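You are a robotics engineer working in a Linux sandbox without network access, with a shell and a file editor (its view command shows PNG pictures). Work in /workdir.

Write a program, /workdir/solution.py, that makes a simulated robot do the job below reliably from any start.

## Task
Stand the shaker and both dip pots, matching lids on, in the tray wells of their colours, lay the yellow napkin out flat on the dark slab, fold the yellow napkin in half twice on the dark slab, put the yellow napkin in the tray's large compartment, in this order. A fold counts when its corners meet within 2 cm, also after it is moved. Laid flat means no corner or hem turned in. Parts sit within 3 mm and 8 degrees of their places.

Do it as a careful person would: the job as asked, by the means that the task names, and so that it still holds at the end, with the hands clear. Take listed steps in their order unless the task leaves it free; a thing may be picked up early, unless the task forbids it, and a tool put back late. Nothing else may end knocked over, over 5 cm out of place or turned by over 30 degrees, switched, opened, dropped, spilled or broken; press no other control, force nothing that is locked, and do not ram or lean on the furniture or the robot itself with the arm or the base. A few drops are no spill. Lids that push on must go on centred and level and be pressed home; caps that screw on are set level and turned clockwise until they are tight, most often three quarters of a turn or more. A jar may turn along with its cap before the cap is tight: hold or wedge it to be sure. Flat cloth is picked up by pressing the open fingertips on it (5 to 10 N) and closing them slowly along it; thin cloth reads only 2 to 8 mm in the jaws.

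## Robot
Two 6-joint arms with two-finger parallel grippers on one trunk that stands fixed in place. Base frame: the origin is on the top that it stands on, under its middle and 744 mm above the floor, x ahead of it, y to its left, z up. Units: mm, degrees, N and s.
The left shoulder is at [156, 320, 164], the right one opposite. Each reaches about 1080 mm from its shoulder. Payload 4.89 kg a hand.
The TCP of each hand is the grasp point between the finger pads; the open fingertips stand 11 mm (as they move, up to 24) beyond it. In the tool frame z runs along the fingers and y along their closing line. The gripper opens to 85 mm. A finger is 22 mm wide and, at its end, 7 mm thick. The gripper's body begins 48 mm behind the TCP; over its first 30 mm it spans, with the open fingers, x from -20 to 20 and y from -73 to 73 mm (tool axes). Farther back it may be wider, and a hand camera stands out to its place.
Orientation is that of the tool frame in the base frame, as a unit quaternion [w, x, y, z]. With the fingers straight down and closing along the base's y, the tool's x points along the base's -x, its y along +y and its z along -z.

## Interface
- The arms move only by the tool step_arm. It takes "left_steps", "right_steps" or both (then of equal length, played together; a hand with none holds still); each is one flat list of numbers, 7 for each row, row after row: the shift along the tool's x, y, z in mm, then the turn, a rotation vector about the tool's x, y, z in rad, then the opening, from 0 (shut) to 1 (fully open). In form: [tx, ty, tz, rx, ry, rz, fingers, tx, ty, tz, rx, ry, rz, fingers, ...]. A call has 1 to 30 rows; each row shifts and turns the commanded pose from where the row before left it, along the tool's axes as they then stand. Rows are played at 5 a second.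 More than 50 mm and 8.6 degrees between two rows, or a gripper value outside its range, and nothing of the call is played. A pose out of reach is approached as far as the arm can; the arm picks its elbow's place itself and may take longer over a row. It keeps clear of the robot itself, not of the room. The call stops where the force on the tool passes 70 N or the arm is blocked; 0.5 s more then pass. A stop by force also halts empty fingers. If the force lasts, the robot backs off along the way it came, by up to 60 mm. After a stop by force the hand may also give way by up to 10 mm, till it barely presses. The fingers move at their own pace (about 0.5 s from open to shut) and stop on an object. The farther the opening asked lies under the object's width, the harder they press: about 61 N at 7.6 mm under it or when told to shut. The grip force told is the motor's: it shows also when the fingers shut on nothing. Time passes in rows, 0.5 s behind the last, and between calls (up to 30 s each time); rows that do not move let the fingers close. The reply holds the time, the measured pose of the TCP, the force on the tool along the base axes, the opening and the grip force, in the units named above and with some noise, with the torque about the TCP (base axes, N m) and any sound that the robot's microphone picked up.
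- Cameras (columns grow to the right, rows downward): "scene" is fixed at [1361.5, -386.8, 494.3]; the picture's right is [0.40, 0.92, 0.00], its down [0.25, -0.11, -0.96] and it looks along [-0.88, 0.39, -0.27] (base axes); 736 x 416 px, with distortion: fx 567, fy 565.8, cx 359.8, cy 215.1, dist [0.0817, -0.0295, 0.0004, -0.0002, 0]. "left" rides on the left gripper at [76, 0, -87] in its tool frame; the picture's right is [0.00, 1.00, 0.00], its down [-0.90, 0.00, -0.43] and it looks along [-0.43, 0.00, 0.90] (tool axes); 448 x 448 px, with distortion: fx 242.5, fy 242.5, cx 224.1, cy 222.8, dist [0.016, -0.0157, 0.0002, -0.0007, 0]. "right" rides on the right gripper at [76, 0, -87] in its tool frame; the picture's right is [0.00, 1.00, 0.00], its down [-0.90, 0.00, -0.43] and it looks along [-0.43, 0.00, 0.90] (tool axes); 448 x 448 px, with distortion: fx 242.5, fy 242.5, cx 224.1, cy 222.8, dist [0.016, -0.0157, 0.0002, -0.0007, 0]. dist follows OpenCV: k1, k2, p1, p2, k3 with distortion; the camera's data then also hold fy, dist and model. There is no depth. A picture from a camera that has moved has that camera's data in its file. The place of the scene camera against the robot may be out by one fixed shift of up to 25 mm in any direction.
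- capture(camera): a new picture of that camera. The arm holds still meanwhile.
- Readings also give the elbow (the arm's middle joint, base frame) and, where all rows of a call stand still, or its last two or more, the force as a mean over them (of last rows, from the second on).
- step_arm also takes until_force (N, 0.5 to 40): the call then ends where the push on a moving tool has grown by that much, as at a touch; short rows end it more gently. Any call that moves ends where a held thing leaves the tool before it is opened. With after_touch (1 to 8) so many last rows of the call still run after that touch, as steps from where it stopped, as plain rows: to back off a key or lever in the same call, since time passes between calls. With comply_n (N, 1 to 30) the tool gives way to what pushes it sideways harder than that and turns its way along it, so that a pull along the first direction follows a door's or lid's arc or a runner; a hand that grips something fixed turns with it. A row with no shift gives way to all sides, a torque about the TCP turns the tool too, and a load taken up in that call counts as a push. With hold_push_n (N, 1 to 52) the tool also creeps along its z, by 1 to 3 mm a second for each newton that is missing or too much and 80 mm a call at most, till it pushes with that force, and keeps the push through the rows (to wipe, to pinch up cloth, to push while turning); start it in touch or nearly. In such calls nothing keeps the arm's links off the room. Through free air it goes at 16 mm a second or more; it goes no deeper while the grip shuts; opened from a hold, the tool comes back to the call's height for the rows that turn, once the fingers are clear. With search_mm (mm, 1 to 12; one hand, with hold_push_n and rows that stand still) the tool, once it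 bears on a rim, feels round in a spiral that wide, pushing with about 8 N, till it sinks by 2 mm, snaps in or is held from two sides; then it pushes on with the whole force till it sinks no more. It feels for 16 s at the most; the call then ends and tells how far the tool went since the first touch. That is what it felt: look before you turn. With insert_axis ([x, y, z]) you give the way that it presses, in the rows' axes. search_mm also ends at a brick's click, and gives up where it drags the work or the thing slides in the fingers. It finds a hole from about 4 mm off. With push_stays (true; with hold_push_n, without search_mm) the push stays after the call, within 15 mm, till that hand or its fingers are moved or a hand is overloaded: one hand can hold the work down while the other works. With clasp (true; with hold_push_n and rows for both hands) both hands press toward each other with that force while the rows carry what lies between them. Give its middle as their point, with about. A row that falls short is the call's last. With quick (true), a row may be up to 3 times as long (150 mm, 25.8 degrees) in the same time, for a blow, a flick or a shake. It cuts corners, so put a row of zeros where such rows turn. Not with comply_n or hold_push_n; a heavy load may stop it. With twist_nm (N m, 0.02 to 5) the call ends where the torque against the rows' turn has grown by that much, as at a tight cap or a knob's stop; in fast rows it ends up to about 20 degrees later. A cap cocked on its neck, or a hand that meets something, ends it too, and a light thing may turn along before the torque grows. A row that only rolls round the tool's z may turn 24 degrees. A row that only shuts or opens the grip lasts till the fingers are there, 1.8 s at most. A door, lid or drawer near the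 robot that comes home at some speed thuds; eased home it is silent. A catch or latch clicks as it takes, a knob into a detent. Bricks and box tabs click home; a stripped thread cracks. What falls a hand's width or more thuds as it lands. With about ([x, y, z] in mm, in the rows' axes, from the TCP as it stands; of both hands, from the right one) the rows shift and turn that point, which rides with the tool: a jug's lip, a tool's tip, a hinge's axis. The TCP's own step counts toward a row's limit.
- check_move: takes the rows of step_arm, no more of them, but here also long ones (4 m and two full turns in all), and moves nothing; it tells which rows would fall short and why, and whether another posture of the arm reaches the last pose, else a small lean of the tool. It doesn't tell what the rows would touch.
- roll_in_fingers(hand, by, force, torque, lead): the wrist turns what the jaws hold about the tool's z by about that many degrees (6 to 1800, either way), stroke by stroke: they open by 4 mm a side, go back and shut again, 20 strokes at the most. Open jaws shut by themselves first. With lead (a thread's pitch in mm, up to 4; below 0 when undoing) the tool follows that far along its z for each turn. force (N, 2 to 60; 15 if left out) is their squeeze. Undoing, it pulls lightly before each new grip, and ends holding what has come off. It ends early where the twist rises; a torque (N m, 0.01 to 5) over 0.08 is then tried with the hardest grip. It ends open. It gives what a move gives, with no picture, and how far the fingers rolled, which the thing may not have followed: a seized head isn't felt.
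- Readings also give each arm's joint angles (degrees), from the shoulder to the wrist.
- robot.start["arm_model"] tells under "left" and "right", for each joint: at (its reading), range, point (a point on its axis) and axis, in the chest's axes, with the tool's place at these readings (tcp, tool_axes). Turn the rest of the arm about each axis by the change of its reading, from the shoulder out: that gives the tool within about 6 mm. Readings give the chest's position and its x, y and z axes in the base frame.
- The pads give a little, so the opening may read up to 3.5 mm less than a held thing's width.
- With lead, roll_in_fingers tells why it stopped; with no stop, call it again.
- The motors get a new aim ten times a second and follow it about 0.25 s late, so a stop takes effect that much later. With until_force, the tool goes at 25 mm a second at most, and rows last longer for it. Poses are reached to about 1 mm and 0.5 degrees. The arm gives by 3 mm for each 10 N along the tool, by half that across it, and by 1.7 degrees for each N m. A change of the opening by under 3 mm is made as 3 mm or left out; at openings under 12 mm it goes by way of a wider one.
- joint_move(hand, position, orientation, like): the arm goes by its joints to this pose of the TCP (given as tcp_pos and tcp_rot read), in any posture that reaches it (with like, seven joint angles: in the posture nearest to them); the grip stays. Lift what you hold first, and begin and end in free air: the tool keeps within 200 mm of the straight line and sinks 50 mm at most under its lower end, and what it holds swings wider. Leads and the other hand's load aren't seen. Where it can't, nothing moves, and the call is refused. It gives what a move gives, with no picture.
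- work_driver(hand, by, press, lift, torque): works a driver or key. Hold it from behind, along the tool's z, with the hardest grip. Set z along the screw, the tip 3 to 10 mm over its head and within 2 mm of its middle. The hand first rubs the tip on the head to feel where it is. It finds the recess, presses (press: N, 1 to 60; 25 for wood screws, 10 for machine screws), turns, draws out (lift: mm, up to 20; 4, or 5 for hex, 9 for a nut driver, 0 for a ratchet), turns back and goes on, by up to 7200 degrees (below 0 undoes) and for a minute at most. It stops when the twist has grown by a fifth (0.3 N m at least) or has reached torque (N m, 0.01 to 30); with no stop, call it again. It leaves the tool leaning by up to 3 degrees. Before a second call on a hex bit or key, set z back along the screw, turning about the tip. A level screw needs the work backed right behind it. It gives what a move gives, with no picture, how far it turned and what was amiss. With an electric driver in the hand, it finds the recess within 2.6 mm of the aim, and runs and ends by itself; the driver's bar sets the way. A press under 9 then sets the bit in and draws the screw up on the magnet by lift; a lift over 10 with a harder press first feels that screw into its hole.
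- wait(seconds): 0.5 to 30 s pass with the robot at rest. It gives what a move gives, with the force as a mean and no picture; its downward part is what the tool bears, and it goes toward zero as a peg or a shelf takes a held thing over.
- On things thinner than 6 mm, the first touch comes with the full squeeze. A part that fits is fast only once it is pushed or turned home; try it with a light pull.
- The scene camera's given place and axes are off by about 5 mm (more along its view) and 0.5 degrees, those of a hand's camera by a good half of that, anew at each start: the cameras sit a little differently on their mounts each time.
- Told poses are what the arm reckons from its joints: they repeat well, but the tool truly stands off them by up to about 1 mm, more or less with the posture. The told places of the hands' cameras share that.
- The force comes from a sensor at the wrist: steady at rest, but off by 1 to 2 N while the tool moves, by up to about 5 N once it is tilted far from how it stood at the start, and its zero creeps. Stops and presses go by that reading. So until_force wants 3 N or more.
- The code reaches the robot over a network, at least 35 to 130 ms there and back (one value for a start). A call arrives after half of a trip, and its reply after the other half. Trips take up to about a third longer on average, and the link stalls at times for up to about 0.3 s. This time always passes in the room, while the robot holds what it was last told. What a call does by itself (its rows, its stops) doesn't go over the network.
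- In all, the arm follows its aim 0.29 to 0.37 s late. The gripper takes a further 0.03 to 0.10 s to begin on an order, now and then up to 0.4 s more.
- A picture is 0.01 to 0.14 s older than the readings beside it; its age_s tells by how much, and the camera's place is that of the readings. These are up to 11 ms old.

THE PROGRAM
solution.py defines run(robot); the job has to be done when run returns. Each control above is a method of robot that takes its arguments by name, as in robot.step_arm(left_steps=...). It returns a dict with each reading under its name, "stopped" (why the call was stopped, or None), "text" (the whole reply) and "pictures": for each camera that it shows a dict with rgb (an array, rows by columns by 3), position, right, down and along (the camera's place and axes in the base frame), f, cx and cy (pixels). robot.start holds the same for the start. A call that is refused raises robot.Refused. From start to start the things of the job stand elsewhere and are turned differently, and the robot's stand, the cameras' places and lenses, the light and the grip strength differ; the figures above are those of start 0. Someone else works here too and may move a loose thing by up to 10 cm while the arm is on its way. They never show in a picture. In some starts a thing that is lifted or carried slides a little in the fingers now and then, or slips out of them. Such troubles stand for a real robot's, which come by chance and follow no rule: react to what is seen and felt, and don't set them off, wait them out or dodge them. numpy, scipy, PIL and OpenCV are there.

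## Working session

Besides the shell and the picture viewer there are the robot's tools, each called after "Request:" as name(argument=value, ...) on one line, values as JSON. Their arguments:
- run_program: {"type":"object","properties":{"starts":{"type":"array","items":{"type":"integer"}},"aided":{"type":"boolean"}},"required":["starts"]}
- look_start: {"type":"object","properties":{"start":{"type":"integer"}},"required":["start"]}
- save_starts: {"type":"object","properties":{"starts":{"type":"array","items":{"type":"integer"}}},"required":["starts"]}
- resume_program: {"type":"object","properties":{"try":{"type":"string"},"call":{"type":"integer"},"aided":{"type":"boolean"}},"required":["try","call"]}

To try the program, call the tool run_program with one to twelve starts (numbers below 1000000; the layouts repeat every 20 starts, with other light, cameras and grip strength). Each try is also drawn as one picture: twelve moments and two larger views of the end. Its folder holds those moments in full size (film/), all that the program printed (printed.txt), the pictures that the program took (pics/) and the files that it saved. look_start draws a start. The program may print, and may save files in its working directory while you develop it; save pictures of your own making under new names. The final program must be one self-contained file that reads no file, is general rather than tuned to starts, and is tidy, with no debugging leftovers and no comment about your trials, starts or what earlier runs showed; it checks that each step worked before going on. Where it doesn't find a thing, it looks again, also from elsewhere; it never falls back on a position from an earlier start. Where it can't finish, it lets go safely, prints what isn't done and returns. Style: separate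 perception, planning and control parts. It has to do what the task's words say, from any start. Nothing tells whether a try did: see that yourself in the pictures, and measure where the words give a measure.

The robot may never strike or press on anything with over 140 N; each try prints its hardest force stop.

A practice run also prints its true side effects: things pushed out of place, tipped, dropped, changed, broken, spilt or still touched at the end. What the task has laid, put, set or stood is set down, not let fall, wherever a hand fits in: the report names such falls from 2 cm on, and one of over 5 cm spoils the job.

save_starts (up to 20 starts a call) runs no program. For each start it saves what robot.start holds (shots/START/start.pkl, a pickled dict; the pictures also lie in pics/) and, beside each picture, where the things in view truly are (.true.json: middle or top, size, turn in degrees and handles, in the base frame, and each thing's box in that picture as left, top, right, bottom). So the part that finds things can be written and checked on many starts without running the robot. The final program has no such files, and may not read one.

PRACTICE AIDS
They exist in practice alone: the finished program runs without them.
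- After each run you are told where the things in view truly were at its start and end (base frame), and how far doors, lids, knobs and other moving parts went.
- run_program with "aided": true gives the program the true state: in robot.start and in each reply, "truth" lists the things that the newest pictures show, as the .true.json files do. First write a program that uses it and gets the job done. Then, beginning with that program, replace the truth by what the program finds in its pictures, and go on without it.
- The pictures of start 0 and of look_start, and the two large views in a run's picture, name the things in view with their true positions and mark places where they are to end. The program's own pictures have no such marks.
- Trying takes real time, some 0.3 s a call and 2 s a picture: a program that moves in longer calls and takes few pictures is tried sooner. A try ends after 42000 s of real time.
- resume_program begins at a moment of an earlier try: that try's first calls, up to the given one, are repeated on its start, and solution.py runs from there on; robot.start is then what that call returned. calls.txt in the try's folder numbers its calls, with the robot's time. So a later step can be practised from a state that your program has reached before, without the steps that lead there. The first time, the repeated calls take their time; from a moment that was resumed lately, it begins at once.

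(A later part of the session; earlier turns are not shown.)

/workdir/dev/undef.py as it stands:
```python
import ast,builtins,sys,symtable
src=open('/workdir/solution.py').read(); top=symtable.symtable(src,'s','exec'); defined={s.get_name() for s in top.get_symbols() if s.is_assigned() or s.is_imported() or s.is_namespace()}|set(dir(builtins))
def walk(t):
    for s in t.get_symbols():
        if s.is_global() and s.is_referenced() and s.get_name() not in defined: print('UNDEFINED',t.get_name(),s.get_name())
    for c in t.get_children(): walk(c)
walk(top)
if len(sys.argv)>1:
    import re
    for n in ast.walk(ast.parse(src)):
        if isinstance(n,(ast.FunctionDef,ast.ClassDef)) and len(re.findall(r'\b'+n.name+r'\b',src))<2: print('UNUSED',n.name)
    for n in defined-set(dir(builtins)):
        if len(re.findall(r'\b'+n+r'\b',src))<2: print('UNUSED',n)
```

```bash
cd /workdir; cat dev/mt.sh dev/w.py dev/e45.py; cat dev/fin.sh; cat dev/td.sh
```

```text
#!/bin/bash
cd /workdir; rm -rf /tmp/mock/000_start3; dev/mk.sh "$@"; MOCK=1 python3 dev/mock.py 3 runs/021_start303/cap001.pk | tail -4; grep -E "TROUBLE|Error|line " /tmp/mock/000_start3/log.txt | tail -4 | cut -c1-200; wc -l /tmp/mock/000_start3/rec.jsonl
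import json
MOCK='MOCK' in os.environ
def record(**k):
    with open('rec.jsonl','a') as f: f.write(json.dumps(k,default=lambda a:np.round(a,1).tolist())+'\n')
def corners(robot):
    if MOCK: return np.array(robot.truth['dark slab']['top'])+[[160,-160,0],[160,160,0],[-160,160,0],[-160,-160,0.]]
    return np.array(robot.truth['yellow napkin']['own_corners'],float)
class Stop(Exception): pass
class LabDraping(Draping):
    def run(s,d,done):
        s.move=d; s.rec.update(kind=type(d).__name__,grasp=d.grasp._asdict(),lay=d.lay._asdict(),leans=d.leans,holds=d.holds,pinches=[],W=[]); r=Draping.run(s,d,done); s.rec['held']=r; return r
    def state(s): a=s.arms; return [(h[0],a.opening[h],a.width(h),a.squeeze(h)) for h in s.move.holds]
    def snap(s,name):
        a=s.arms
        for c in list(s.move.holds)[:1+(name=='r')]: a.picture(c); print('tag',a.robot.npic,'w%s%s'%(name,TAG(s.rec)))
        s.rec['C'+name]=corners(a.robot); s.rec['P'+name]=[a.pose(h).pos+23.7*a.pose(h).rot[:,2] for h in s.move.holds]; s.rec['F'+name]=[a.force(h) for h in s.move.holds]
    def pinch(s,g,hands,press): Draping.pinch(s,g,hands,press); s.rec['pinches'].append(s.state())
    def scoop(s,m): r=Draping.scoop(s,m); s.rec['pinches'].append(s.state()); s.snap('r'); return r
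    def follow(s,st,step,**k): Draping.follow(s,st,step,**k); s.rec['W'].append(s.state())
    def carry(s,m):
        r=Draping.carry(s,m)
        if r and m.grasp.lean: s.snap('d')
        return r
    def slide(s,m): r=Draping.slide(s,m); s.snap('d'); return r
def TAG(rec): return 'sh' if rec.get('kind')=='Flatten' else 'st' if rec.get('kind')=='Trail' else 's' if rec.get('kind')=='Spread' else ('sl','sm','a','b')[rec['stage']] if rec.get('kind')=='Slide' else ('s','f1','f2','in')[rec['stage']]
class LabFolding(Folding):
    LOOKS=11
    def __init__(s,eyes,D=LabDraping):
        Folding.__init__(s,eyes); s.r=eyes.arms.robot; s.draping=D(eyes.arms); s.draping.rec={'stage':0}; s.var={}; s.n=0
    def inspect(s):
        rec=s.draping.rec; tag=TAG(rec); was=s.stage
        if MOCK and s.n: s.eyes.see_napkin=lambda *a:s.fake(tag); s.eyes.check_tray=lambda:0
        nap=Folding.inspect(s); s.n+=1; note(s.r,tag,nap); t=s.r.truth['yellow napkin']
        record(**dict(rec,tag=tag,C1=corners(s.r),Q=nap.corners(),box=nap.box(s.site.slab.yaw),area=nap.area,open=t['lies_open'],top=t['top_z']-s.site.level,pic=s.r.npic,t=s.r.last['time'],var=s.var,side=s.side,slab=s.site.slab,brink=s.site.brink,comp=s.site.tray.compartment,creases=s.creases,outline=nap.outline[::2]),judged=s.stage)
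        s.after(was,s.stage,nap); s.draping.rec={'stage':s.stage,'C0':corners(s.r)}; return nap
    def fake(s,tag):
        l,w={'s':(160,140),'sh':(160,160),'sl':(160,140),'sm':(160,160),'f1':(80,160),'a':(160,80),'st':(100,120)}.get(tag,(80,80)); P=np.array([[l,-w],[l,w],[-l,w],[-l,-w],[l,-w]])@turn(UP,s.site.slab.yaw)[:2,:2].T+s.place[:2]
        return Napkin(np.vstack([np.linspace(a,b,int(span(a,b)),endpoint=False) for a,b in zip(P,P[1:])]))
    def after(s,was,st,nap):
        if s.n>s.LOOKS: raise Stop
        if st==s.var.get('reset') and not hasattr(s,'did'): s.did=1; s.stage=0
def prepare(robot,rigid=False):
    if MOCK:
        T=robot.truth; sl=T['dark slab']; S=np.array(sl['top'],float); site=Site(); site.level=S[2]; site.slab=Square(S,sl['yaw']+90,210); n=site.slab.axes()[:,1]; site.wall=(n,n@S+636); site.brink=233.
        tr=T['bamboo tasting tray']; sc=tr['size'][1]/322; A=turn(UP,tr['yaw']); site.tray=tray_from_wells(*[at_height(tr['centre'],S[2])+A@[k*74.5,114.4,0]*sc for k in(-1,1)],-90); site.bare=99.*~site.on_tray(site.grid()); return Eyes(Arms(robot,Planner(site)))
    eyes=start_eyes(robot)
    if rigid: print('left',Setting(eyes).run()); report_rigid(robot)
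    else: eyes.THINGS=(); eyes.take_stock()
    return eyes
class D45(LabDraping):
    def secure(s,hands):
        Draping.secure(s,hands)
        if isinstance(s.move,(Stow,Flatten)): s.snap('h')
class F45(LabFolding):
    LOOKS=20
def main(robot):
    eyes=prepare(robot,True); F=F45(eyes,D45)
    try: print('left',F.run())
    except Stop: pass
#!/bin/bash
cd /workdir; cat src/*.py > solution.py; python3 -m py_compile solution.py; python3 dev/undef.py x; wc solution.py
cd /workdir/dev; (python3 t_drape.py 'range(10)' > /tmp/a 2>&1 & python3 t_drape.py 'range(10,20)' > /tmp/b 2>&1; wait); cat /tmp/a /tmp/b | sed 's/@0//g; s/Tu180/Tu/'
```

```bash
cd /workdir && cat dev/t_drape.py; time bash dev/td.sh | cut -c1-220
```

```text
from t_plan import *
def fin(site):
    site.brink=233.
    for k in N.values(): site.things[k]=in_place(site.tray,k)
def f(d,site):
    if not d: return '-'
    return '%d%s%s'%(round(wrap(d.lay.yaw-site.slab.yaw)),{30:'~~',40:'~'}.get(abs(d.grasp.lean),''),''.join('' if not h.tilt and len(d.holds)>1 else k[0]+str(abs(h.tilt)//15) for k,h in d.holds.items()))+('R%d'%abs(d.grasp.roll) if isinstance(d,Stow) else '')+('' if d.grasp.lean>=0 or not isinstance(d,Stow) else 'F')+('' if d.leans==d.LEANS[0] else '^%d'%d.LEANS.index(d.leans))
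H=lambda y:at_height(heading(y),0)
def rect(c,yaw,d,w):
    C=[c[:2]+turn(UP,yaw)[:2,:2]@[a*d/2,b*w/2] for a,b in((1,-1),(1,1),(-1,1),(-1,-1),(1,-1))]
    return Napkin(np.vstack([np.linspace(p,q,int(span(p,q)),endpoint=False) for p,q in zip(C,C[1:])]))
class E: pass
def kite(T):
    import json
    r=json.loads(open('/workdir/runs/033_start1200/rec.jsonl').readline()); O=np.array(r['outline']); O=np.stack([O,(O+np.roll(O,-1,0))/2],1).reshape(-1,2); A=np.array(r['C1'])[:,:2]; B=np.array(T['yellow napkin']['own_corners'])[:,:2]
    return Napkin((O-A[1])@turn(UP,bearing(B[3]-B[1])-bearing(A[3]-A[1]))[:2,:2].T+B[1])
if __name__=='__main__':
  for s in eval(sys.argv[1]):
    site,st,T=true_site(s); fin(site); e=E(); e.arms=None; e.site=site; e.planner=Planner(site); F=Folding(e); sl=site.slab; t0=time.time(); o=[]
    nap=kite(T)
    for i in range(11):
        if F.stage==1: t1=time.time(); F.swing=ClothPlanner(e.planner).best_swing(*F.sheets(nap)); o+=['[%+d %ds]'%(F.swing,time.time()-t1)]
        t1=time.time(); m=first(F.moves(nap)); o+=[type(m).__name__[:2]+(f(m,site).replace('-180','180') if not isinstance(m,Slide) else '')+('' if not m or isinstance(m,(Stow,Turnover)) else '@%d'%round((m.lay.centre-sl.centre)@sl.axes()[:,1]))+('(%ds)'%(time.time()-t1) if time.time()-t1>8 else '')]
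        if not m or isinstance(m,Stow): break
        F.note(m); F.stage+=type(m) not in(Slide,Spread)
        if isinstance(m,Slide) and not F.stage and not m.grasp.half: nap=Napkin(nap.outline+m.lay.centre[:2]-nap.centre); continue
        nap=rect(m.lay.centre,sl.yaw+90*(F.stage==2 and isinstance(m,Turnover)),(320,320,320,165)[F.stage],(320,320,165,165)[F.stage])
    print(s,*o,'%.0fs'%(time.time()-t0),flush=True)
0 Sp90r2 Sl(32s) Fl90l2^1@40 [+1 13s] Sl@40 [+1 13s] Tur1l1^4 Sl@106(13s) Th180r1l1^4 Sl@121 St-53l1R30 85s
1 Sp-80l1r2@-28 Sl@-28 Fl5l2 [-1 10s] Sl [-1 10s] Tul2^1 Sl@-91(10s) Th180r1l1^2 Sl@-106 St-52l2R30^1 52s
2 Sp90r2 Sl(8s) Fl85l2r1@-28 [-1 11s] Sl@-28 [-1 11s] Tul2^1 Sl@-94(11s) Th180r1l1^1 Sl@-109 St-45l2R30^1 59s
3 Sp90r1l1 Sl(8s) Fl0l2@-28 [-1 9s] Sl@-28 [-1 9s] Tul1 Sl@-120(9s) Th180l2 Sl@-109 St-71l1R30 46s
4 Sp90r1l1 Sl(9s) Fl85l2r1@-28 [-1 10s] Sl@-28 [-1 10s] Tul1^1 Sl@-119(10s) Th180l2 Sl@-109 St4r1R30 49s
5 Sp110r1l1 Sl(10s) Fl-85^2@28 [+1 8s] Sl@28 [+1 8s] Tu^2 Sl@119(8s) Th180r1l1^3 Sl@109(9s) St149l1R30 56s
6 Sp90r1l2 Sl Fl-85^1 [-1 9s] Sl [-1 10s] Tul1^2 Sl@-92(10s) Th180r1l1^1 Sl@-106 St-58l1R30 45s
7 Sp90l2r1 Sl Fl90^1 [+1 10s] Sl [+1 9s] Tur2 Sl@92(9s) Th180r1l1^1 Sl@106(9s) St-129l0R30^1 53s
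8 Sl Sp90r1l1 Sl(9s) Fl5l2@-28 [-1 10s] Sl@-28 [-1 10s] Tur1l2 Sl@-119(10s) Th180r1l1 Sl@-109 St102l1R30 50s
9 Sp90r1l1 Sl(8s) Fl90l2r1 [-1 9s] Sl [-1 9s] Tul1 Sl@-91(9s) Th180l2 Sl@-106 St110l1R30^2 47s
10 Sp90r1l1 Sl Fl85l2r1 [-1 10s] Sl [-1 10s] Tul1 Sl@-91(10s) Th180l2^1 Sl@-106 St96l0R20 46s
11 Sp90r2 Sl Fl0l2@-28 [-1 10s] Sl@-28 [-1 10s] Tul1^1 Sl@-119(10s) Th180r1l1^3 Sl@-109 St16l1R20^1 48s
12 Sp90l2 Sl(8s) Fl-85l1^1@-28 [-1 10s] Sl@-28 [-1 10s] Tul2^1 Sl@-119(10s) Th180r1l1^2 Sl@-109 St60l0R30 50s
13 Sp90r2 Sl(8s) Fl0l2@-28 [-1 8s] Sl@-28 [-1 8s] Tur1l1 Sl@-120 Th180r1l2 Sl@-109 St-72l2R30^1 41s
14 Sp90r1l1 Sl Fl-90^1@28 [-1 9s] Sl@28 [-1 9s] Tu^2 Sl@-63(8s) Th180r1l1^1 Sl@-78 St87l1R30^2 47s
15 Sp100l2 Sl Fl-85l1r2 [+1 8s] Sl [+1 8s] Tur1 Sl@92(8s) Th180r2 Sl@106(19s) St26l2R0 59s
16 Sp90r1l1^2 Sl Fl-5l1r1@-28 [+1 12s] Sl@-28 [+1 12s] Tur2^3 Sl@63(12s) Th180r1l1^4 Sl@53(20s) St-103r1R20^1 77s
17 Sp90r2 Sl Fl-85 [-1 10s] Sl@-25 [-1 10s] Tul2 Sl@-117(10s) Th180r1l1^1 Sl@-106 St54l0R30 49s
18 Sp90r1l1 Sl Fl85l1^1 [-1 8s] Sl [-1 8s] Tul1 Sl@-92(9s) Th180l2^1 Sl@-106 St-57l1R30 44s
19 Sp90r2 Sl Fl90l1@-28 [+1 8s] Sl@-3 [-1 8s] Tur1l1^1 Sl@-94(8s) Th180r1l2 Sl@-109 St39r1R30 40s
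real	9m4.633s
user	17m11.415s
sys	0m0.969s
```

```bash
cd /workdir && ls runs/054_start15000 runs/054_start15000/film; cat runs/054_start15000/pics/521_left.json; cat dev/harness.py; cat dev/mk.sh; ls runs | cut -c1-3 | uniq -c | tr '\n' ' '; for r in 040 041 042 043 044 045 046 047 048 049 052 053; do echo $r $(cat runs/${r}_*/rec.jsonl 2>/dev/null | wc -l); done
```

```text
runs/054_start15000:
calls.txt
film
film.png
pics
printed.txt
solution.py

runs/054_start15000/film:
00_0s.png
01_40s.png
02_90s.png
03_135s.png
04_190s.png
05_267s.png
06_376s.png
07_537s.png
08_744s.png
09_873s.png
10_1026s.png
11_1192s.png
{"position": [303.3, 227.5, 323.8], "right": [-0.8513, 0.5247, 0.0029], "down": [0.5011, 0.8113, 0.3013], "along": [0.1558, 0.2579, -0.9535], "f": 242.5, "cx": 224.1, "cy": 222.8, "fy": 242.5, "dist": [0.016, -0.0157, 0.0002, -0.0007, 0], "model": "radial", "age_s": 0.032}
# ---------------- dev harness ----------------
import os, pickle, time, traceback, builtins
def print(*a):
    with open('log.txt','a') as f: f.write(' '.join(str(x) for x in a)+'\n')
def startno(): return int(os.getcwd().split('start')[-1].split('_')[0]) if 'start' in os.getcwd() else 0
def runno(): return int(os.path.basename(os.getcwd()).split('_')[0])
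def things(r):
    t=r.get('truth') or []
    return {x['name']:x for x in (t if isinstance(t,list) else t['things'])}
class Proxy:
    def __init__(s,r):
        s._r=r; s.start=r.start; s.Refused=r.Refused; s.n=0; s.truth=things(r.start); s.npic=0; s.last=r.start
    def __getattr__(s,name):
        f=getattr(s._r,name)
        def call(**kw):
            r=f(**kw); s.n+=1
            if name=='check_move':
                if 'every row' not in r['text']: print('   check',r['text'][:200])
                return r
            s.truth.update(things(r)); s.fresh=things(r)
            if name=='capture':
                s.npic+=1
                pickle.dump({'pic':r['pictures'][kw['camera']],'truth':things(r),'cam':kw['camera'],'read':{k:v for k,v in s.last.items() if k not in('pictures','truth','text')}},open('cap%03d.pk'%s.npic,'wb'))
                print('  #%d cap%03d %s'%(s.n,s.npic,kw['camera']))
            else:
                s.last=r
                hs=[h for h in HANDS if h+'_steps' in kw] or HANDS
                print('  #%d t%.1f'%(s.n,r['time']),name[:4],*['%s %s F%s w%.1f g%.0f'%(h[0].upper(),r[h+'_tcp_pos'],r[h+'_ft_force'],r[h+'_width'],r[h+'_grip_force'])+(' m%.1f'%r[h+'_mean force'][2] if name=='wait' and h+'_mean force' in r else '') for h in hs],(r['stopped'] or '')[:110], r.get('sound') or '')
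            return r
        return call
def save(n,im): cv2.imwrite(n+'.png',im[...,::-1])
def run(robot):
    t0=time.time()
    try: main(Proxy(robot))
    except Exception:
        print(traceback.format_exc()); builtins.print('EXC',traceback.format_exc()[-300:])
    print('real',round(time.time()-t0))
def report_rigid(robot):
    T=robot.truth
    if 'bamboo tasting tray' not in T: return
    tr=T['bamboo tasting tray']; sc=tr['size'][1]/322; A=turn(UP,tr['yaw']); z=tr['foot_top_z'][0]
    print('RIGID',*['%.1f/z%d/t%d'%(span(T[n]['centre'],T[n[:-4]]['centre'] if 'lid' in n else tr['centre']+A@[k*74.5,114.4,0]*sc),T[n]['foot_top_z'][0]-z,T[n]['tilt']) for n,k in(('pepper shaker',0),('salsa pot',-1),('guacamole pot',1),('salsa pot lid',-1),('guacamole pot lid',1)) if n in T])
def start_eyes(robot):
    eyes=Eyes(Arms(robot,Planner(Site()))); eyes.find_bearings(); pickle.dump((tuple(eyes.site.slab),eyes.mounts,eyes.whites),open('eyes.pk','wb')); return eyes
def nap_truth(robot):
    t=robot.truth['yellow napkin']; C=np.array(t['own_corners']); D=sorted(int(np.linalg.norm(C[i]-C[j])) for i in range(4) for j in range(i))
    return t,C,D
def note(robot,tag,nap):
    t,C,D=nap_truth(robot); Q=nap.corners(); print('tag',robot.npic,tag)
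    print('>',tag,'open',t['lies_open'],'top',round(t['top_z']-C[:,2].min()),'D',[d for d in D if d<100] or D[:4],'vis',[int(span(a,b)) for a,b in zip(Q,np.roll(Q,1,0))],[int(-nap.depth(q)) for q in Q],round(nap.area**.5))
    return t,C,D
#!/bin/bash
# usage: dev/mk.sh files...   builds solution.py from src (all but 90_run) + harness + files
cd /workdir; cat $(ls src/*.py | grep -v 90_) dev/harness.py "$@" > solution.py; python3 -m py_compile solution.py
python3 dev/undef.py
      1 002       1 003       1 004       4 005      12 006       6 007       1 008       4 009       6 010      12 011      12 012       4 013       1 014       1 015       1 016       1 017      12 018       3 019       1 020      12 021       8 022      10 023      10 024      10 025      12 026      12 027      12 028      12 029      12 030      12 031      12 032      12 033      12 034      12 035       1 036      12 037      11 038      12 039      12 040      12 041      12 042      12 043      12 044      12 045      12 046      12 047      12 048      12 049      12 050      12 051      12 053      12 054 040 142
041 130
042 133
043 143
044 236
045 0
046 438
047 140
048 122
049 0
052 0
053 136
```

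```bash
cd /workdir && cat dev/old/src25/*.py | diff - solution.py | head -5; cat dev/t_plan.py | head -40; cat dev/an44.py; ls dev
```

```text
import sys,time; sys.path.insert(0,'dev'); from data import *; from lay import layout
G=src(); globals().update(G)
N={'pepper shaker':('grey','shaker'),'salsa pot':('red','pot'),'guacamole pot':('green','pot'),'salsa pot lid':('red','lid'),'guacamole pot lid':('green','lid')}
def true_site(s):
    T,st=layout(s); sl=T.get('dark slab',{'top':[282,66,-5],'yaw':-95}); S=np.array(sl['top'],float); site=Site(); site.level=S[2]; site.slab=Square(S,sl['yaw']+90,210); n=site.slab.axes()[:,1]; site.wall=(n,n@S+636)
    tr=T['bamboo tasting tray']; sc=tr['size'][1]/322; A=turn(UP,tr['yaw']); site.tray=tray_from_wells(*[at_height(tr['centre'],S[2])+A@[k*74.5,114.4,0]*sc for k in(-1,1)],-90)
    for n,k in N.items(): site.things[k]=Thing(*k,at_height(T[n]['centre'],S[2]),sc)
    g=site.grid(); m=np.uint8(~site.on_tray(g)&(site.free_room(g)>0)); cv2.fillConvexPoly(m,cv2.convexHull(np.int32((np.array(T['yellow napkin']['own_corners'])-g[0,0])[:,1::-1]/2.5)),0); site.bare=2.5*ndimage.distance_transform_edt(m); site.brink=233.
    return site,st,T
if __name__=='__main__':
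  ims=[]
  for s in eval(sys.argv[1]):
    site,st,T=true_site(s); pl=Planner(site); J={h:np.delete(st[h+'_joint angles'],2) for h in HANDS}; o=[]; t0=time.time(); im=np.repeat(np.uint8(255-90*(site.bare==0)-60*((site.grid()-site.slab.centre)@site.slab.axes()[:,0]>233))[...,None],3,2)
    def f(p):
        if not p: return 'NONE'
        cv2.polylines(im,[np.int32((stack(p.way).pos-site.grid()[0,0])[:,1::-1]/2.5)],False,{'grey':(0,0,0),'red':(255,0,0),'green':(0,160,0)}[k[0]],2)
        return '%s%d:%d'%(p.hand[0],round(np.degrees(np.arccos(min(1,-p.way[0].rot[2,2])))),len(p.way))
    for k in N.values():
        th=site.things[k]; goal=(site.things[k[0],'pot'] if k[1]=='lid' else site.tray.wells[k[0]]).seat(); p=pl.transfer(th,goal,J)
        sp=site.slab.centre+site.slab.axes()@[120,-120,0]
        o.append(f(p) if p else f(pl.transfer(th,sp,J))+'>'+f(pl.transfer(th._replace(foot=sp),goal,J))); site.things[k]=th._replace(foot=goal)
    print(s,*o,'%.1fs'%(time.time()-t0),flush=True); ims.append(label(im,s))
  mont(ims,4,'/tmp/m%d.png'%s,sc=.5)
"""un-aided: final corner offsets in the napkin's frame, from a file of 'start corners' lines"""
import sys,json,glob,re; sys.path.insert(0,'dev'); from data import *
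globals().update(src()); A=[]
for l in open(sys.argv[2]):
    s,C=l.split(None,1); C=np.array(eval(C),float); d='runs/%s_start%s'%(sys.argv[1],s)
    f=sorted(glob.glob(d+'/pics/*.png'),key=lambda f:int(os.path.basename(f).split('_')[0]))[-1]
    j=json.load(open(f[:-3]+'json')); j['rgb']=cv2.imread(f)[...,::-1]; g=level_grid(C.mean(0)[:2],250,1,C[:,2].mean()); n=find_napkin([View(j)],g,np.ones(g.shape[:2],bool))
    chir=-1 if int(s)%20 in(7,15,16,19) else 1
    if len(sys.argv)>3 and s in sys.argv[3]: chir=-chir
    D=np.linalg.norm(C-np.roll(C,1,0),axis=1).max(); D2=np.linalg.norm((C-np.roll(C,1,0))[:,:2],axis=1).max()
    if n is None: print(s,'%.1f %.1f'%(D,D2)); continue
    dd=C.mean(0)[:2]-n.centre; u=heading(n.box(bearing(dd)-45*chir)[1]); X=C@np.array([[*u,0],[*(chir*left_of(u)),0],[0,0,1]]).T
    o=max(([(i+k*w)%4 for k in range(4)] for i in range(4) for w in(1,-1)),key=lambda o:X[o,2]@[-3,-1,1,3]); x=X[o]; P=np.array([x[1]-x[0],x[2]-x[3],x[2]-x[1],x[3]-x[0]]); A.append(P)
    print(s,'%.1f %.1f'%(D,D2),*['%s %d,%d,%d'%(n,*np.round(p)) for n,p in zip(('low','up','inner','outer'),P)])
print(np.mean(A,0).round(1).tolist(),np.std(A,0).round(1).tolist())
a.png
an10.py
an11.py
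an12.py
an13.py
an14.py
an15.py
an16.py
an17.py
an18.py
an19.py
an2.py
an20.py
an21.py
an22.py
an23.py
an24.py
an25.py
an26.py
an27.py
an28.py
an29.py
an3.py
an30.py
an31.py
an32.py
an33.py
an34.py
an35.py
an36.py
an37.py
an38.py
an39.py
an4.py
an40.py
an41.py
an42.py
an43.py
an44.py
an45.py
an46.py
an47.py
an48.py
an49.py
an5.py
an50.py
an51.py
an6.py
an7.py
an8.py
an9.py
ana.py
b.png
base.py
c049.txt
c051.txt
cal.pk
caps.py
cl.py
clog.sh
data.py
drop.py
e1.py
e10.py
e11.py
e12.py
e13.py
e2.py
e20.py
e21.py
e22.py
e3.py
e30.py
e31.py
e32.py
e33.py
e34.py
e35.py
e36.py
e37.py
e38.py
e39.py
e4.py
e40.py
e41.py
e42.py
e43.py
e44.py
e45.py
e46.py
e47.py
e48.py
e49.py
e5.py
e50.py
e51.py
e52.py
e6.py
e7.py
e_mock.py
ed.py
fin.sh
harness.py
hg.py
kin.py
lay.py
log.sh
lying.py
m0.png
m1.png
m_lying.py
m_rigid.py
mk.sh
mock.py
mont.py
mt.sh
naps.py
naps2.py
old
outl.py
outl2.py
p1.py
pole.py
raw.py
raw2.py
raw3.py
rg.sh
st_meas.py
sum.sh
summ.py
t_cal.py
t_cal2.py
t_col.py
t_dir.py
t_drape.py
t_edge.py
t_f2.py
t_f3.py
t_fall2.py
t_flat.py
t_flat2.py
t_flat3.py
t_flip.py
t_hems.py
t_knob.py
t_knob2.py
t_knob3.py
t_map.py
t_meas.py
t_meas2.py
t_mid.py
t_nap.py
t_plan.py
t_retry.py
t_shk.py
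t_shk2.py
t_shk3.py
t_shk4.py
t_shk5.py
t_site.py
t_sm.py
t_stow.py
t_stow2.py
t_stow3.py
t_stray.py
t_stray2.py
t_stray3.py
t_things.py
t_tray.py
t_tu2.py
t_turn.py
t_two.py
t_why.py
t_x.py
td.sh
undef.py
w.py
wp.py
wr.py
wrists.py
x.py
y.py
z.py
```

```bash
cd /workdir && cat src/55_eyes.py src/20_napkin.py
```

```text
class Eyes:
    """Takes the hand cameras to where they are needed, and keeps the site up to date with what they show."""

    CALIBRATION_VIEWS = ((-90, 400, 17), (0, 430, 40), (90, 400, 17), (180, 330, 5))  # yaw, distance, tilt
    THINGS = (("red", "pot"), ("green", "pot"), ("red", "lid"), ("green", "lid"), ("grey", "shaker"))

    def __init__(self, arms):
        self.arms, self.planner, self.site = arms, arms.planner, arms.planner.site
        self.mounts = {hand: np.zeros(6) for hand in HANDS}
        self.whites = {hand: 1.0 for hand in HANDS}
        self.overviews = []

    def view(self, hand):
        own, other = (arm_shape(side, self.arms.joints(side))[1] for side in (hand, OTHER[hand]))
        return View(self.arms.picture(hand), self.mounts[hand], self.whites[hand], joined(part(own, ARM), other, TRUNK))

    def aim_at(self, target, distance, hands=None, yaws=range(0, 360, 20), tilts=(17, 32, 2), sight=17):
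        """Brings a camera to look at a place, from above if it can. Returns its hand, or None."""
        hands = hands or (HANDS if target[1] > 150 else HANDS[::-1])
        for tilt, hand, _ in itertools.product(tilts, hands, range(2)):
            rots = np.array([tool_rot(yaw, tilt) for yaw in yaws])
            pose = self.planner.view_pose(hand, np.asarray(target, float), distance, self.arms.joints(hand), rots, sight)
            if pose is not None:
                try:
                    self.arms.travel({hand: pose}, cone=view_cone(pose, target))
                    return hand
                except NoWay:
                    continue
        return None

    def look(self, target, distance, **how):
        """A view of a place, in a list that is empty if no camera gets there."""
        hand = self.aim_at(target, distance, **how)
        return [self.view(hand)] if hand else []

    def _assume_wall(self, normal):
        """Till the table's end has been seen, the room is taken to end where the left arm does."""
        links = arm_shape("left", self.arms.joints("left"))[1]
        self.site.wall = normal, (np.maximum(links.starts @ normal, links.ends @ normal) + links.radii).max() + 18

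    def _slab_pictures(self, hand, slab):
        """Pictures of the whole slab from all sides, and close ones of its front corners."""
        for yaw, distance, tilt in self.CALIBRATION_VIEWS:
            if self.aim_at(slab.centre, distance, [hand], MIRROR[hand][1] * (yaw + np.arange(-40, 41, 20)), (tilt, 17)):
                yield self.arms.picture(hand)
        for left in (0.65, -0.65):
            if self.aim_at(slab.centre + slab.half * slab.axes() @ [0.8, left, 0], 280, [hand], slab.yaw + np.arange(-40, 41, 20)):
                yield self.arms.picture(hand)

    def find_bearings(self):
        """Finds the slab, and by its edges the table's height and how the cameras truly sit."""
        self._assume_wall(np.array([0.0, 1.0, 0.0]))
        slab = first(find_slab(view) for side in (-40, 140, -200) for view in self.look((320, side, 0), 520))
        if slab is None:
            raise Trouble("the dark slab isn't to be seen")
        self.site.slab = slab
        self._assume_wall(slab.axes()[:, 1])
        pictures = [(hand, picture) for hand in HANDS[::-1] for picture in self._slab_pictures(hand, slab)]
        self.site.slab, self.mounts = calibrate(pictures, slab)
        self.site.level = self.site.slab.centre[2]
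        views = {hand: [View(picture, self.mounts[hand]) for side, picture in pictures if side == hand] for hand in HANDS}
        self.whites = {hand: table_white(views[hand], self.site.slab) if views[hand] else 1.0 for hand in HANDS}
        self.site.brink = find_brink(views["left"] + views["right"], self.site.slab)
        if self.site.brink is None:
            raise Trouble("the table's front edge isn't to be seen")

    def survey(self):
        """Looks over the whole table, each time from other places, and finds its end."""
        slab, self.overviews = self.site.slab, []
        for ahead, left in ((0, 430), (-200, 130), (20, -130), (-200, -350), (60, -450)):
            target = slab.centre + slab.axes() @ at_height((ahead, left) + self.planner.random.uniform(-30, 30, 2), 0)
            self.overviews += self.look(target, 500)
        self.site.wall = find_wall(self.overviews, slab) or self.site.wall
        self.site.bare = bare_reach(self.overviews, self.site.grid())

    def take_stock(self):
        """Finds the tray and all things anew, and makes sure of each from close by. A fallen thing may hide a well."""
        self.survey()
        site = self.site
        pattern = site.tray or tray_from_wells(site.level * UP, at_height((2 * WELL_PITCH, 0), site.level), 90)
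        guess = find_tray(self.overviews, site.grid(), pattern, ["well", "pot", "lid"] if site.tray else ["well"])
        likely = guess and (not site.tray or span(guess.compartment.centre, site.tray.compartment.centre) < 160)
        tray = self.see_tray(guess) if likely else None
        if not (tray or site.astray):
            raise Trouble("the tray isn't to be seen")
        site.tray = tray or site.tray
        if not site.astray:
            self.check_seats()
        site.things = {key: in_place(site.tray, key) for key in site.seated}
        for key in sorted(self.THINGS, key=lambda key: key in site.astray):
            found = site.things.get(key) or self.find(key)
            if found:
                site.things[key] = found

    def check_seats(self):
        """Counts things as seated only if the topmost one in their well is seen there."""
        tops = {key[0]: in_place(self.site.tray, key) for key in self.site.seated}
        full = [colour for colour, top in tops.items() if self.first_seen([top])]
        self.site.seated = [key for key in self.site.seated if key[0] in full]

    def first_seen(self, guesses):
        """The first of some guessed things that a close look from above, or else one from aside, bears out."""
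        return first(measure_thing(view, guess) for tilts in ((17, 32, 2), (32, 2, 17)) for guess in guesses
                     for view in self.look(guess.circle(), 270, tilts=tilts))

    def find(self, key):
        """A thing as it stands or, if it has gone astray, as it lies; None if it isn't to be seen."""
        site, grid = self.site, self.site.grid()
        guesses = likely_things(self.overviews, grid, site.free_room(grid) < 20, *key, site.tray.scale)
        standing = self.first_seen([guess.stood_on(site.ground(guess.foot)) for guess in guesses] + [in_place(site.tray, key)])
        found = self.find_fallen(key, standing) or standing if key in site.astray else standing
        if standing and np.linalg.norm(found.foot - standing.foot) < 5:
            site.astray.discard(key)
            return standing
        site.astray.add(key)
        return found

    def find_fallen(self, key, guess):
        """A thing in whatever way it lies, sought first where it is guessed and last in its place; None if it isn't seen."""
        site, grid, pattern = self.site, self.site.grid(), in_place(self.site.tray, key)
        places = likely_fallen(self.overviews, grid, site.free_room(grid, wells=False) < 0, pattern)
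        found = self.best_fallen(pattern, [guess.middle(), *places] if guess else places)
        return found or self.best_fallen(pattern, [pattern.middle()])

    def best_fallen(self, pattern, places):
        """The thing at that one of some places where looks from three sides show it best; None if it is at none."""
        best, least = None, 0.42
        for place in places:
            views = [view for yaw in (0, 120, 240)
                     for view in self.look(place, 270, yaws=yaw + np.arange(-40, 41, 20), tilts=(-12, 47))]
            if len(views) > 1:
                room = min(self.site.free_room(place, wells=False), 0)
                thing, score = fit_fallen(views, pattern, place, on_top=room < -12)
                if score > least and self.site.free_room(thing.middle(), wells=False) > room - 12:
                    best, least = thing, score
            if least > 0.6:
                break
        return best

    def see_tray(self, guess):
        return first(measure_tray(view, guess) for view in self.look(guess.wells["grey"].foot, 290))

    def check_tray(self):
        """Finds the tray anew unless it is seen to stand where it did."""
        known, seen = self.site.tray, self.see_tray(self.site.tray)
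        if seen is None or max(span(well.foot, known.wells[colour].foot) for colour, well in seen.wells.items()) > 6:
            self.take_stock()

    def see_napkin(self, place, reach):
        """The napkin from above, which is thought to lie within a reach of a place; else it is sought farther."""
        site, views = self.site, []
        squarely = site.slab.yaw + np.add.outer((0, 90, 180, 270), (-15, 0, 15)).ravel()
        for distance, off in ((max(2.35 * reach, 280), 0), (520, 0), (520, 130), (520, 130), (520, 200)):
            target = site.ground(place[:2] + off * heading(self.planner.random.uniform(0, 360)))
            views += (self.look(target, distance, yaws=squarely, tilts=(8, 20), sight=8)
                      or self.look(target, distance, tilts=(8, 20, 32), sight=8))
            grid = level_grid(place, 600, 1.0, site.ground(place)[2] + 3)
            napkin = views and find_napkin(views, grid, site.on_tray(grid))
            if napkin:
                return napkin
        raise Trouble("the napkin isn't to be seen")


# ======================================================================================
# Perception: the napkin
# ======================================================================================

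# A straight stretch of the outline, with the cloth on its left; `square` tells at which ends it makes a right angle.
Edge = namedtuple("Edge", "start end square")


def fit_line(points):
    """A place on the line through points, and its direction from the first of them toward the last."""
    direction, place = cv2.fitLine(points.astype(np.float32), cv2.DIST_L1, 0, 0.01, 0.01).reshape(2, 2).astype(float)
    return place, direction * np.copysign(1, direction @ (points[-1] - points[0]))


def find_napkin(views, grid, on_wood):
    """The napkin on a grid of 1 mm, if the views show all of it. `on_wood` marks where the ground is yellowish too."""
    colours = np.array([cv2.GaussianBlur(view.colours(grid), (5, 5), 1.0) for view in views])
    seen = np.isfinite(colours).all(-1)
    colours = np.take_along_axis(np.nan_to_num(colours), seen.argmax(0)[None, ..., None], axis=0)[0]
    red, green, blue = np.moveaxis(tone(colours), -1, 0)
    gold = (green - blue) * (red - green > -0.04) * (red - green < 0.8 * (green - blue))
    full = np.sort(gold, axis=None)[-9000]
    cloth = np.uint8(gold > full * np.where(on_wood, 0.76, 0.5))
    cloth = cv2.morphologyEx(cv2.morphologyEx(cloth, cv2.MORPH_OPEN, disc(3)), cv2.MORPH_CLOSE, disc(5))
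    outlines = cv2.findContours(cloth, cv2.RETR_EXTERNAL, cv2.CHAIN_APPROX_NONE)[0]
    if full < 0.55 or not outlines:
        return None
    cells = tuple(max(outlines, key=cv2.contourArea)[:, 0, ::-1].T)
    napkin = Napkin(grid[cells][:, :2])
    return napkin if napkin.area > 8000 and ndimage.binary_erosion(seen.any(0), iterations=3)[cells].all() else None


class Napkin:
    """The napkin as its outline, which runs counterclockwise, shows it from above."""

    def __init__(self, outline):
        self.outline = outline
        self.contour = outline.astype(np.float32)
        moments = cv2.moments(self.contour[:, None])
        self.area = moments["m00"]
        self.centre = np.array([moments["m10"], moments["m01"]]) / self.area

    def depth(self, place):
        """How far a place lies inside the outline."""
        return cv2.pointPolygonTest(self.contour, (float(place[0]), float(place[1])), True)

    def chord(self, place, direction):
        """How far the cloth reaches back (below 0) and ahead from a place along a direction."""
        offsets = self.outline - place
        sides = offsets @ left_of(direction) > 0
        crossings = offsets[sides != np.roll(sides, 1)] @ direction
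        if self.depth(place) < 1:
            return np.zeros(2)
        return np.array([crossings[crossings < 0].max(), crossings[crossings > 0].min()])

    def edges(self, band):
        """The straight stretches of the outline, cut to where a band of this depth along them is all cloth."""
        bends = cv2.approxPolyDP(self.contour, 8, True)[:, 0]
        marks = sorted(np.linalg.norm(self.outline - bend, axis=1).argmin() for bend in bends)
        for begin, end in zip(marks, marks[1:] + [marks[0] + len(self.outline)]):
            points = self.outline.take(range(begin + 8, end - 8), axis=0, mode="wrap")
            if len(points) > 50:
                place, along = fit_line(points)
                rim, shallow, middle, deep = (self.chord(place + depth * left_of(along), along) for depth in (6, 25, band, 85))
                back, ahead = max(rim[0], shallow[0], middle[0]), min(rim[1], shallow[1], middle[1])
                square = (abs(deep - shallow) < 14) & (abs(middle - shallow) < 12) & (abs(rim - shallow) < 25)
                yield Edge(place + back * along, place + ahead * along, square)

    def hems(self, yaw, side):
        """The box of the whole cloth behind a hem that lies open from corner to corner and faces about a heading, if one does."""
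        reaches = self.outline @ heading(yaw + np.arange(-48, 49, 2))
        rims = reaches > reaches.max(0) - 18
        place, along = fit_line(self.outline[rims[:, rims.sum(0).argmax()]])
        facing = yaw + wrap(bearing(along) - 90 - yaw, 180)
        rights, lefts = np.transpose([self.chord(place - depth * heading(facing), heading(facing + 90)) for depth in (13, 25)])
        right, left = rights.max(), lefts.min()
        if self.area > 0.55 * side ** 2 and 0.8 * side < left - right < 1.08 * side:
            yield place + (left + right) / 2 * heading(facing + 90) - side / 2 * heading(facing), facing, side, left - right

    def corners(self):
        """The corners of the four-sided figure that the outline follows best."""
        corners = cv2.boxPoints(cv2.minAreaRect(self.contour)).astype(float)
        for reach in (40, 14, 7):
            lines = []
            for start, end in zip(corners, np.roll(corners, -1, axis=0)):
                along, offsets = unit(end - start), self.outline - (start + end) / 2
                near = (abs(offsets @ along) < 0.4 * span(start, end)) & (abs(offsets @ left_of(along)) < reach)
                place, along = fit_line(self.outline[near]) if near.sum() > 30 else (start, along)
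                lines.append([*left_of(along), -left_of(along) @ place])
            crossings = np.cross(np.roll(lines, 1, axis=0), lines)
            corners = crossings[:, :2] / crossings[:, 2:]
        return corners

    def box(self, yaw):
        """The smallest rectangle round the outline: its middle, its axis nearest to a heading, its length that way, its width."""
        centre, sides, angle = cv2.minAreaRect(self.contour)
        axis = yaw + wrap(angle - yaw, 90)
        return (np.array(centre), axis, *(sides if abs(wrap(axis - angle, 180)) < 45 else sides[::-1]))

    def ends(self, yaw):
        """The box's axis nearest to a heading, and the tips in that axis's frame: those behind and ahead, right and left."""
        axis, tips = self.box(yaw)[1], []
        for signs in itertools.product((-1, 1), repeat=2):
            points = self.outline @ turn(UP, axis)[:2, :2] * signs
            near = np.linalg.norm(points - points[points.sum(1).argmax()], axis=1) < 12
            tips.append(signs * points[near].max(0))
        return axis, np.reshape(tips, (2, 2, 2))

    def is_flat(self, slack=1.0):
        """Whether it shows as a full square, with no corner or hem turned in. `slack` widens the limits."""
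        corners = self.corners()
        chords = np.array([[np.ptp(self.chord((start + end) / 2, unit(end - start)))
                            for start, end in np.linspace(*corners[sides, :], 11)[1::2]]
                           for sides in ([[0, 3], [1, 2]], [[0, 1], [3, 2]])])
        flaws = (np.ptp(chords, axis=1).max() / 15, np.ptp(chords.mean(1)) / 10, -min(map(self.depth, corners)) / 11.5,
                 abs(span(*corners[::2]) - span(*corners[1::2])) / 25,
                 (1.007 - self.area / cv2.contourArea(corners.astype(np.float32))) / 0.01)
        return max(flaws) < slack

    def tips(self, way, inset):
        """Places so far behind the outline's tips, with the headings of these, from the tip that lies some way on."""
        for off in (0, 90, -90, 180):
            offsets = self.outline - self.centre
            tip = self.outline[(offsets @ heading(way + off) + np.linalg.norm(offsets, axis=1)).argmax()]
            near = self.outline[np.linalg.norm(self.outline - tip, axis=1) < 1.3 * inset]
            outward = unit(tip - near.mean(0))
            if self.depth(tip - inset * outward) > 10:
                yield tip - inset * outward, bearing(outward)
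```

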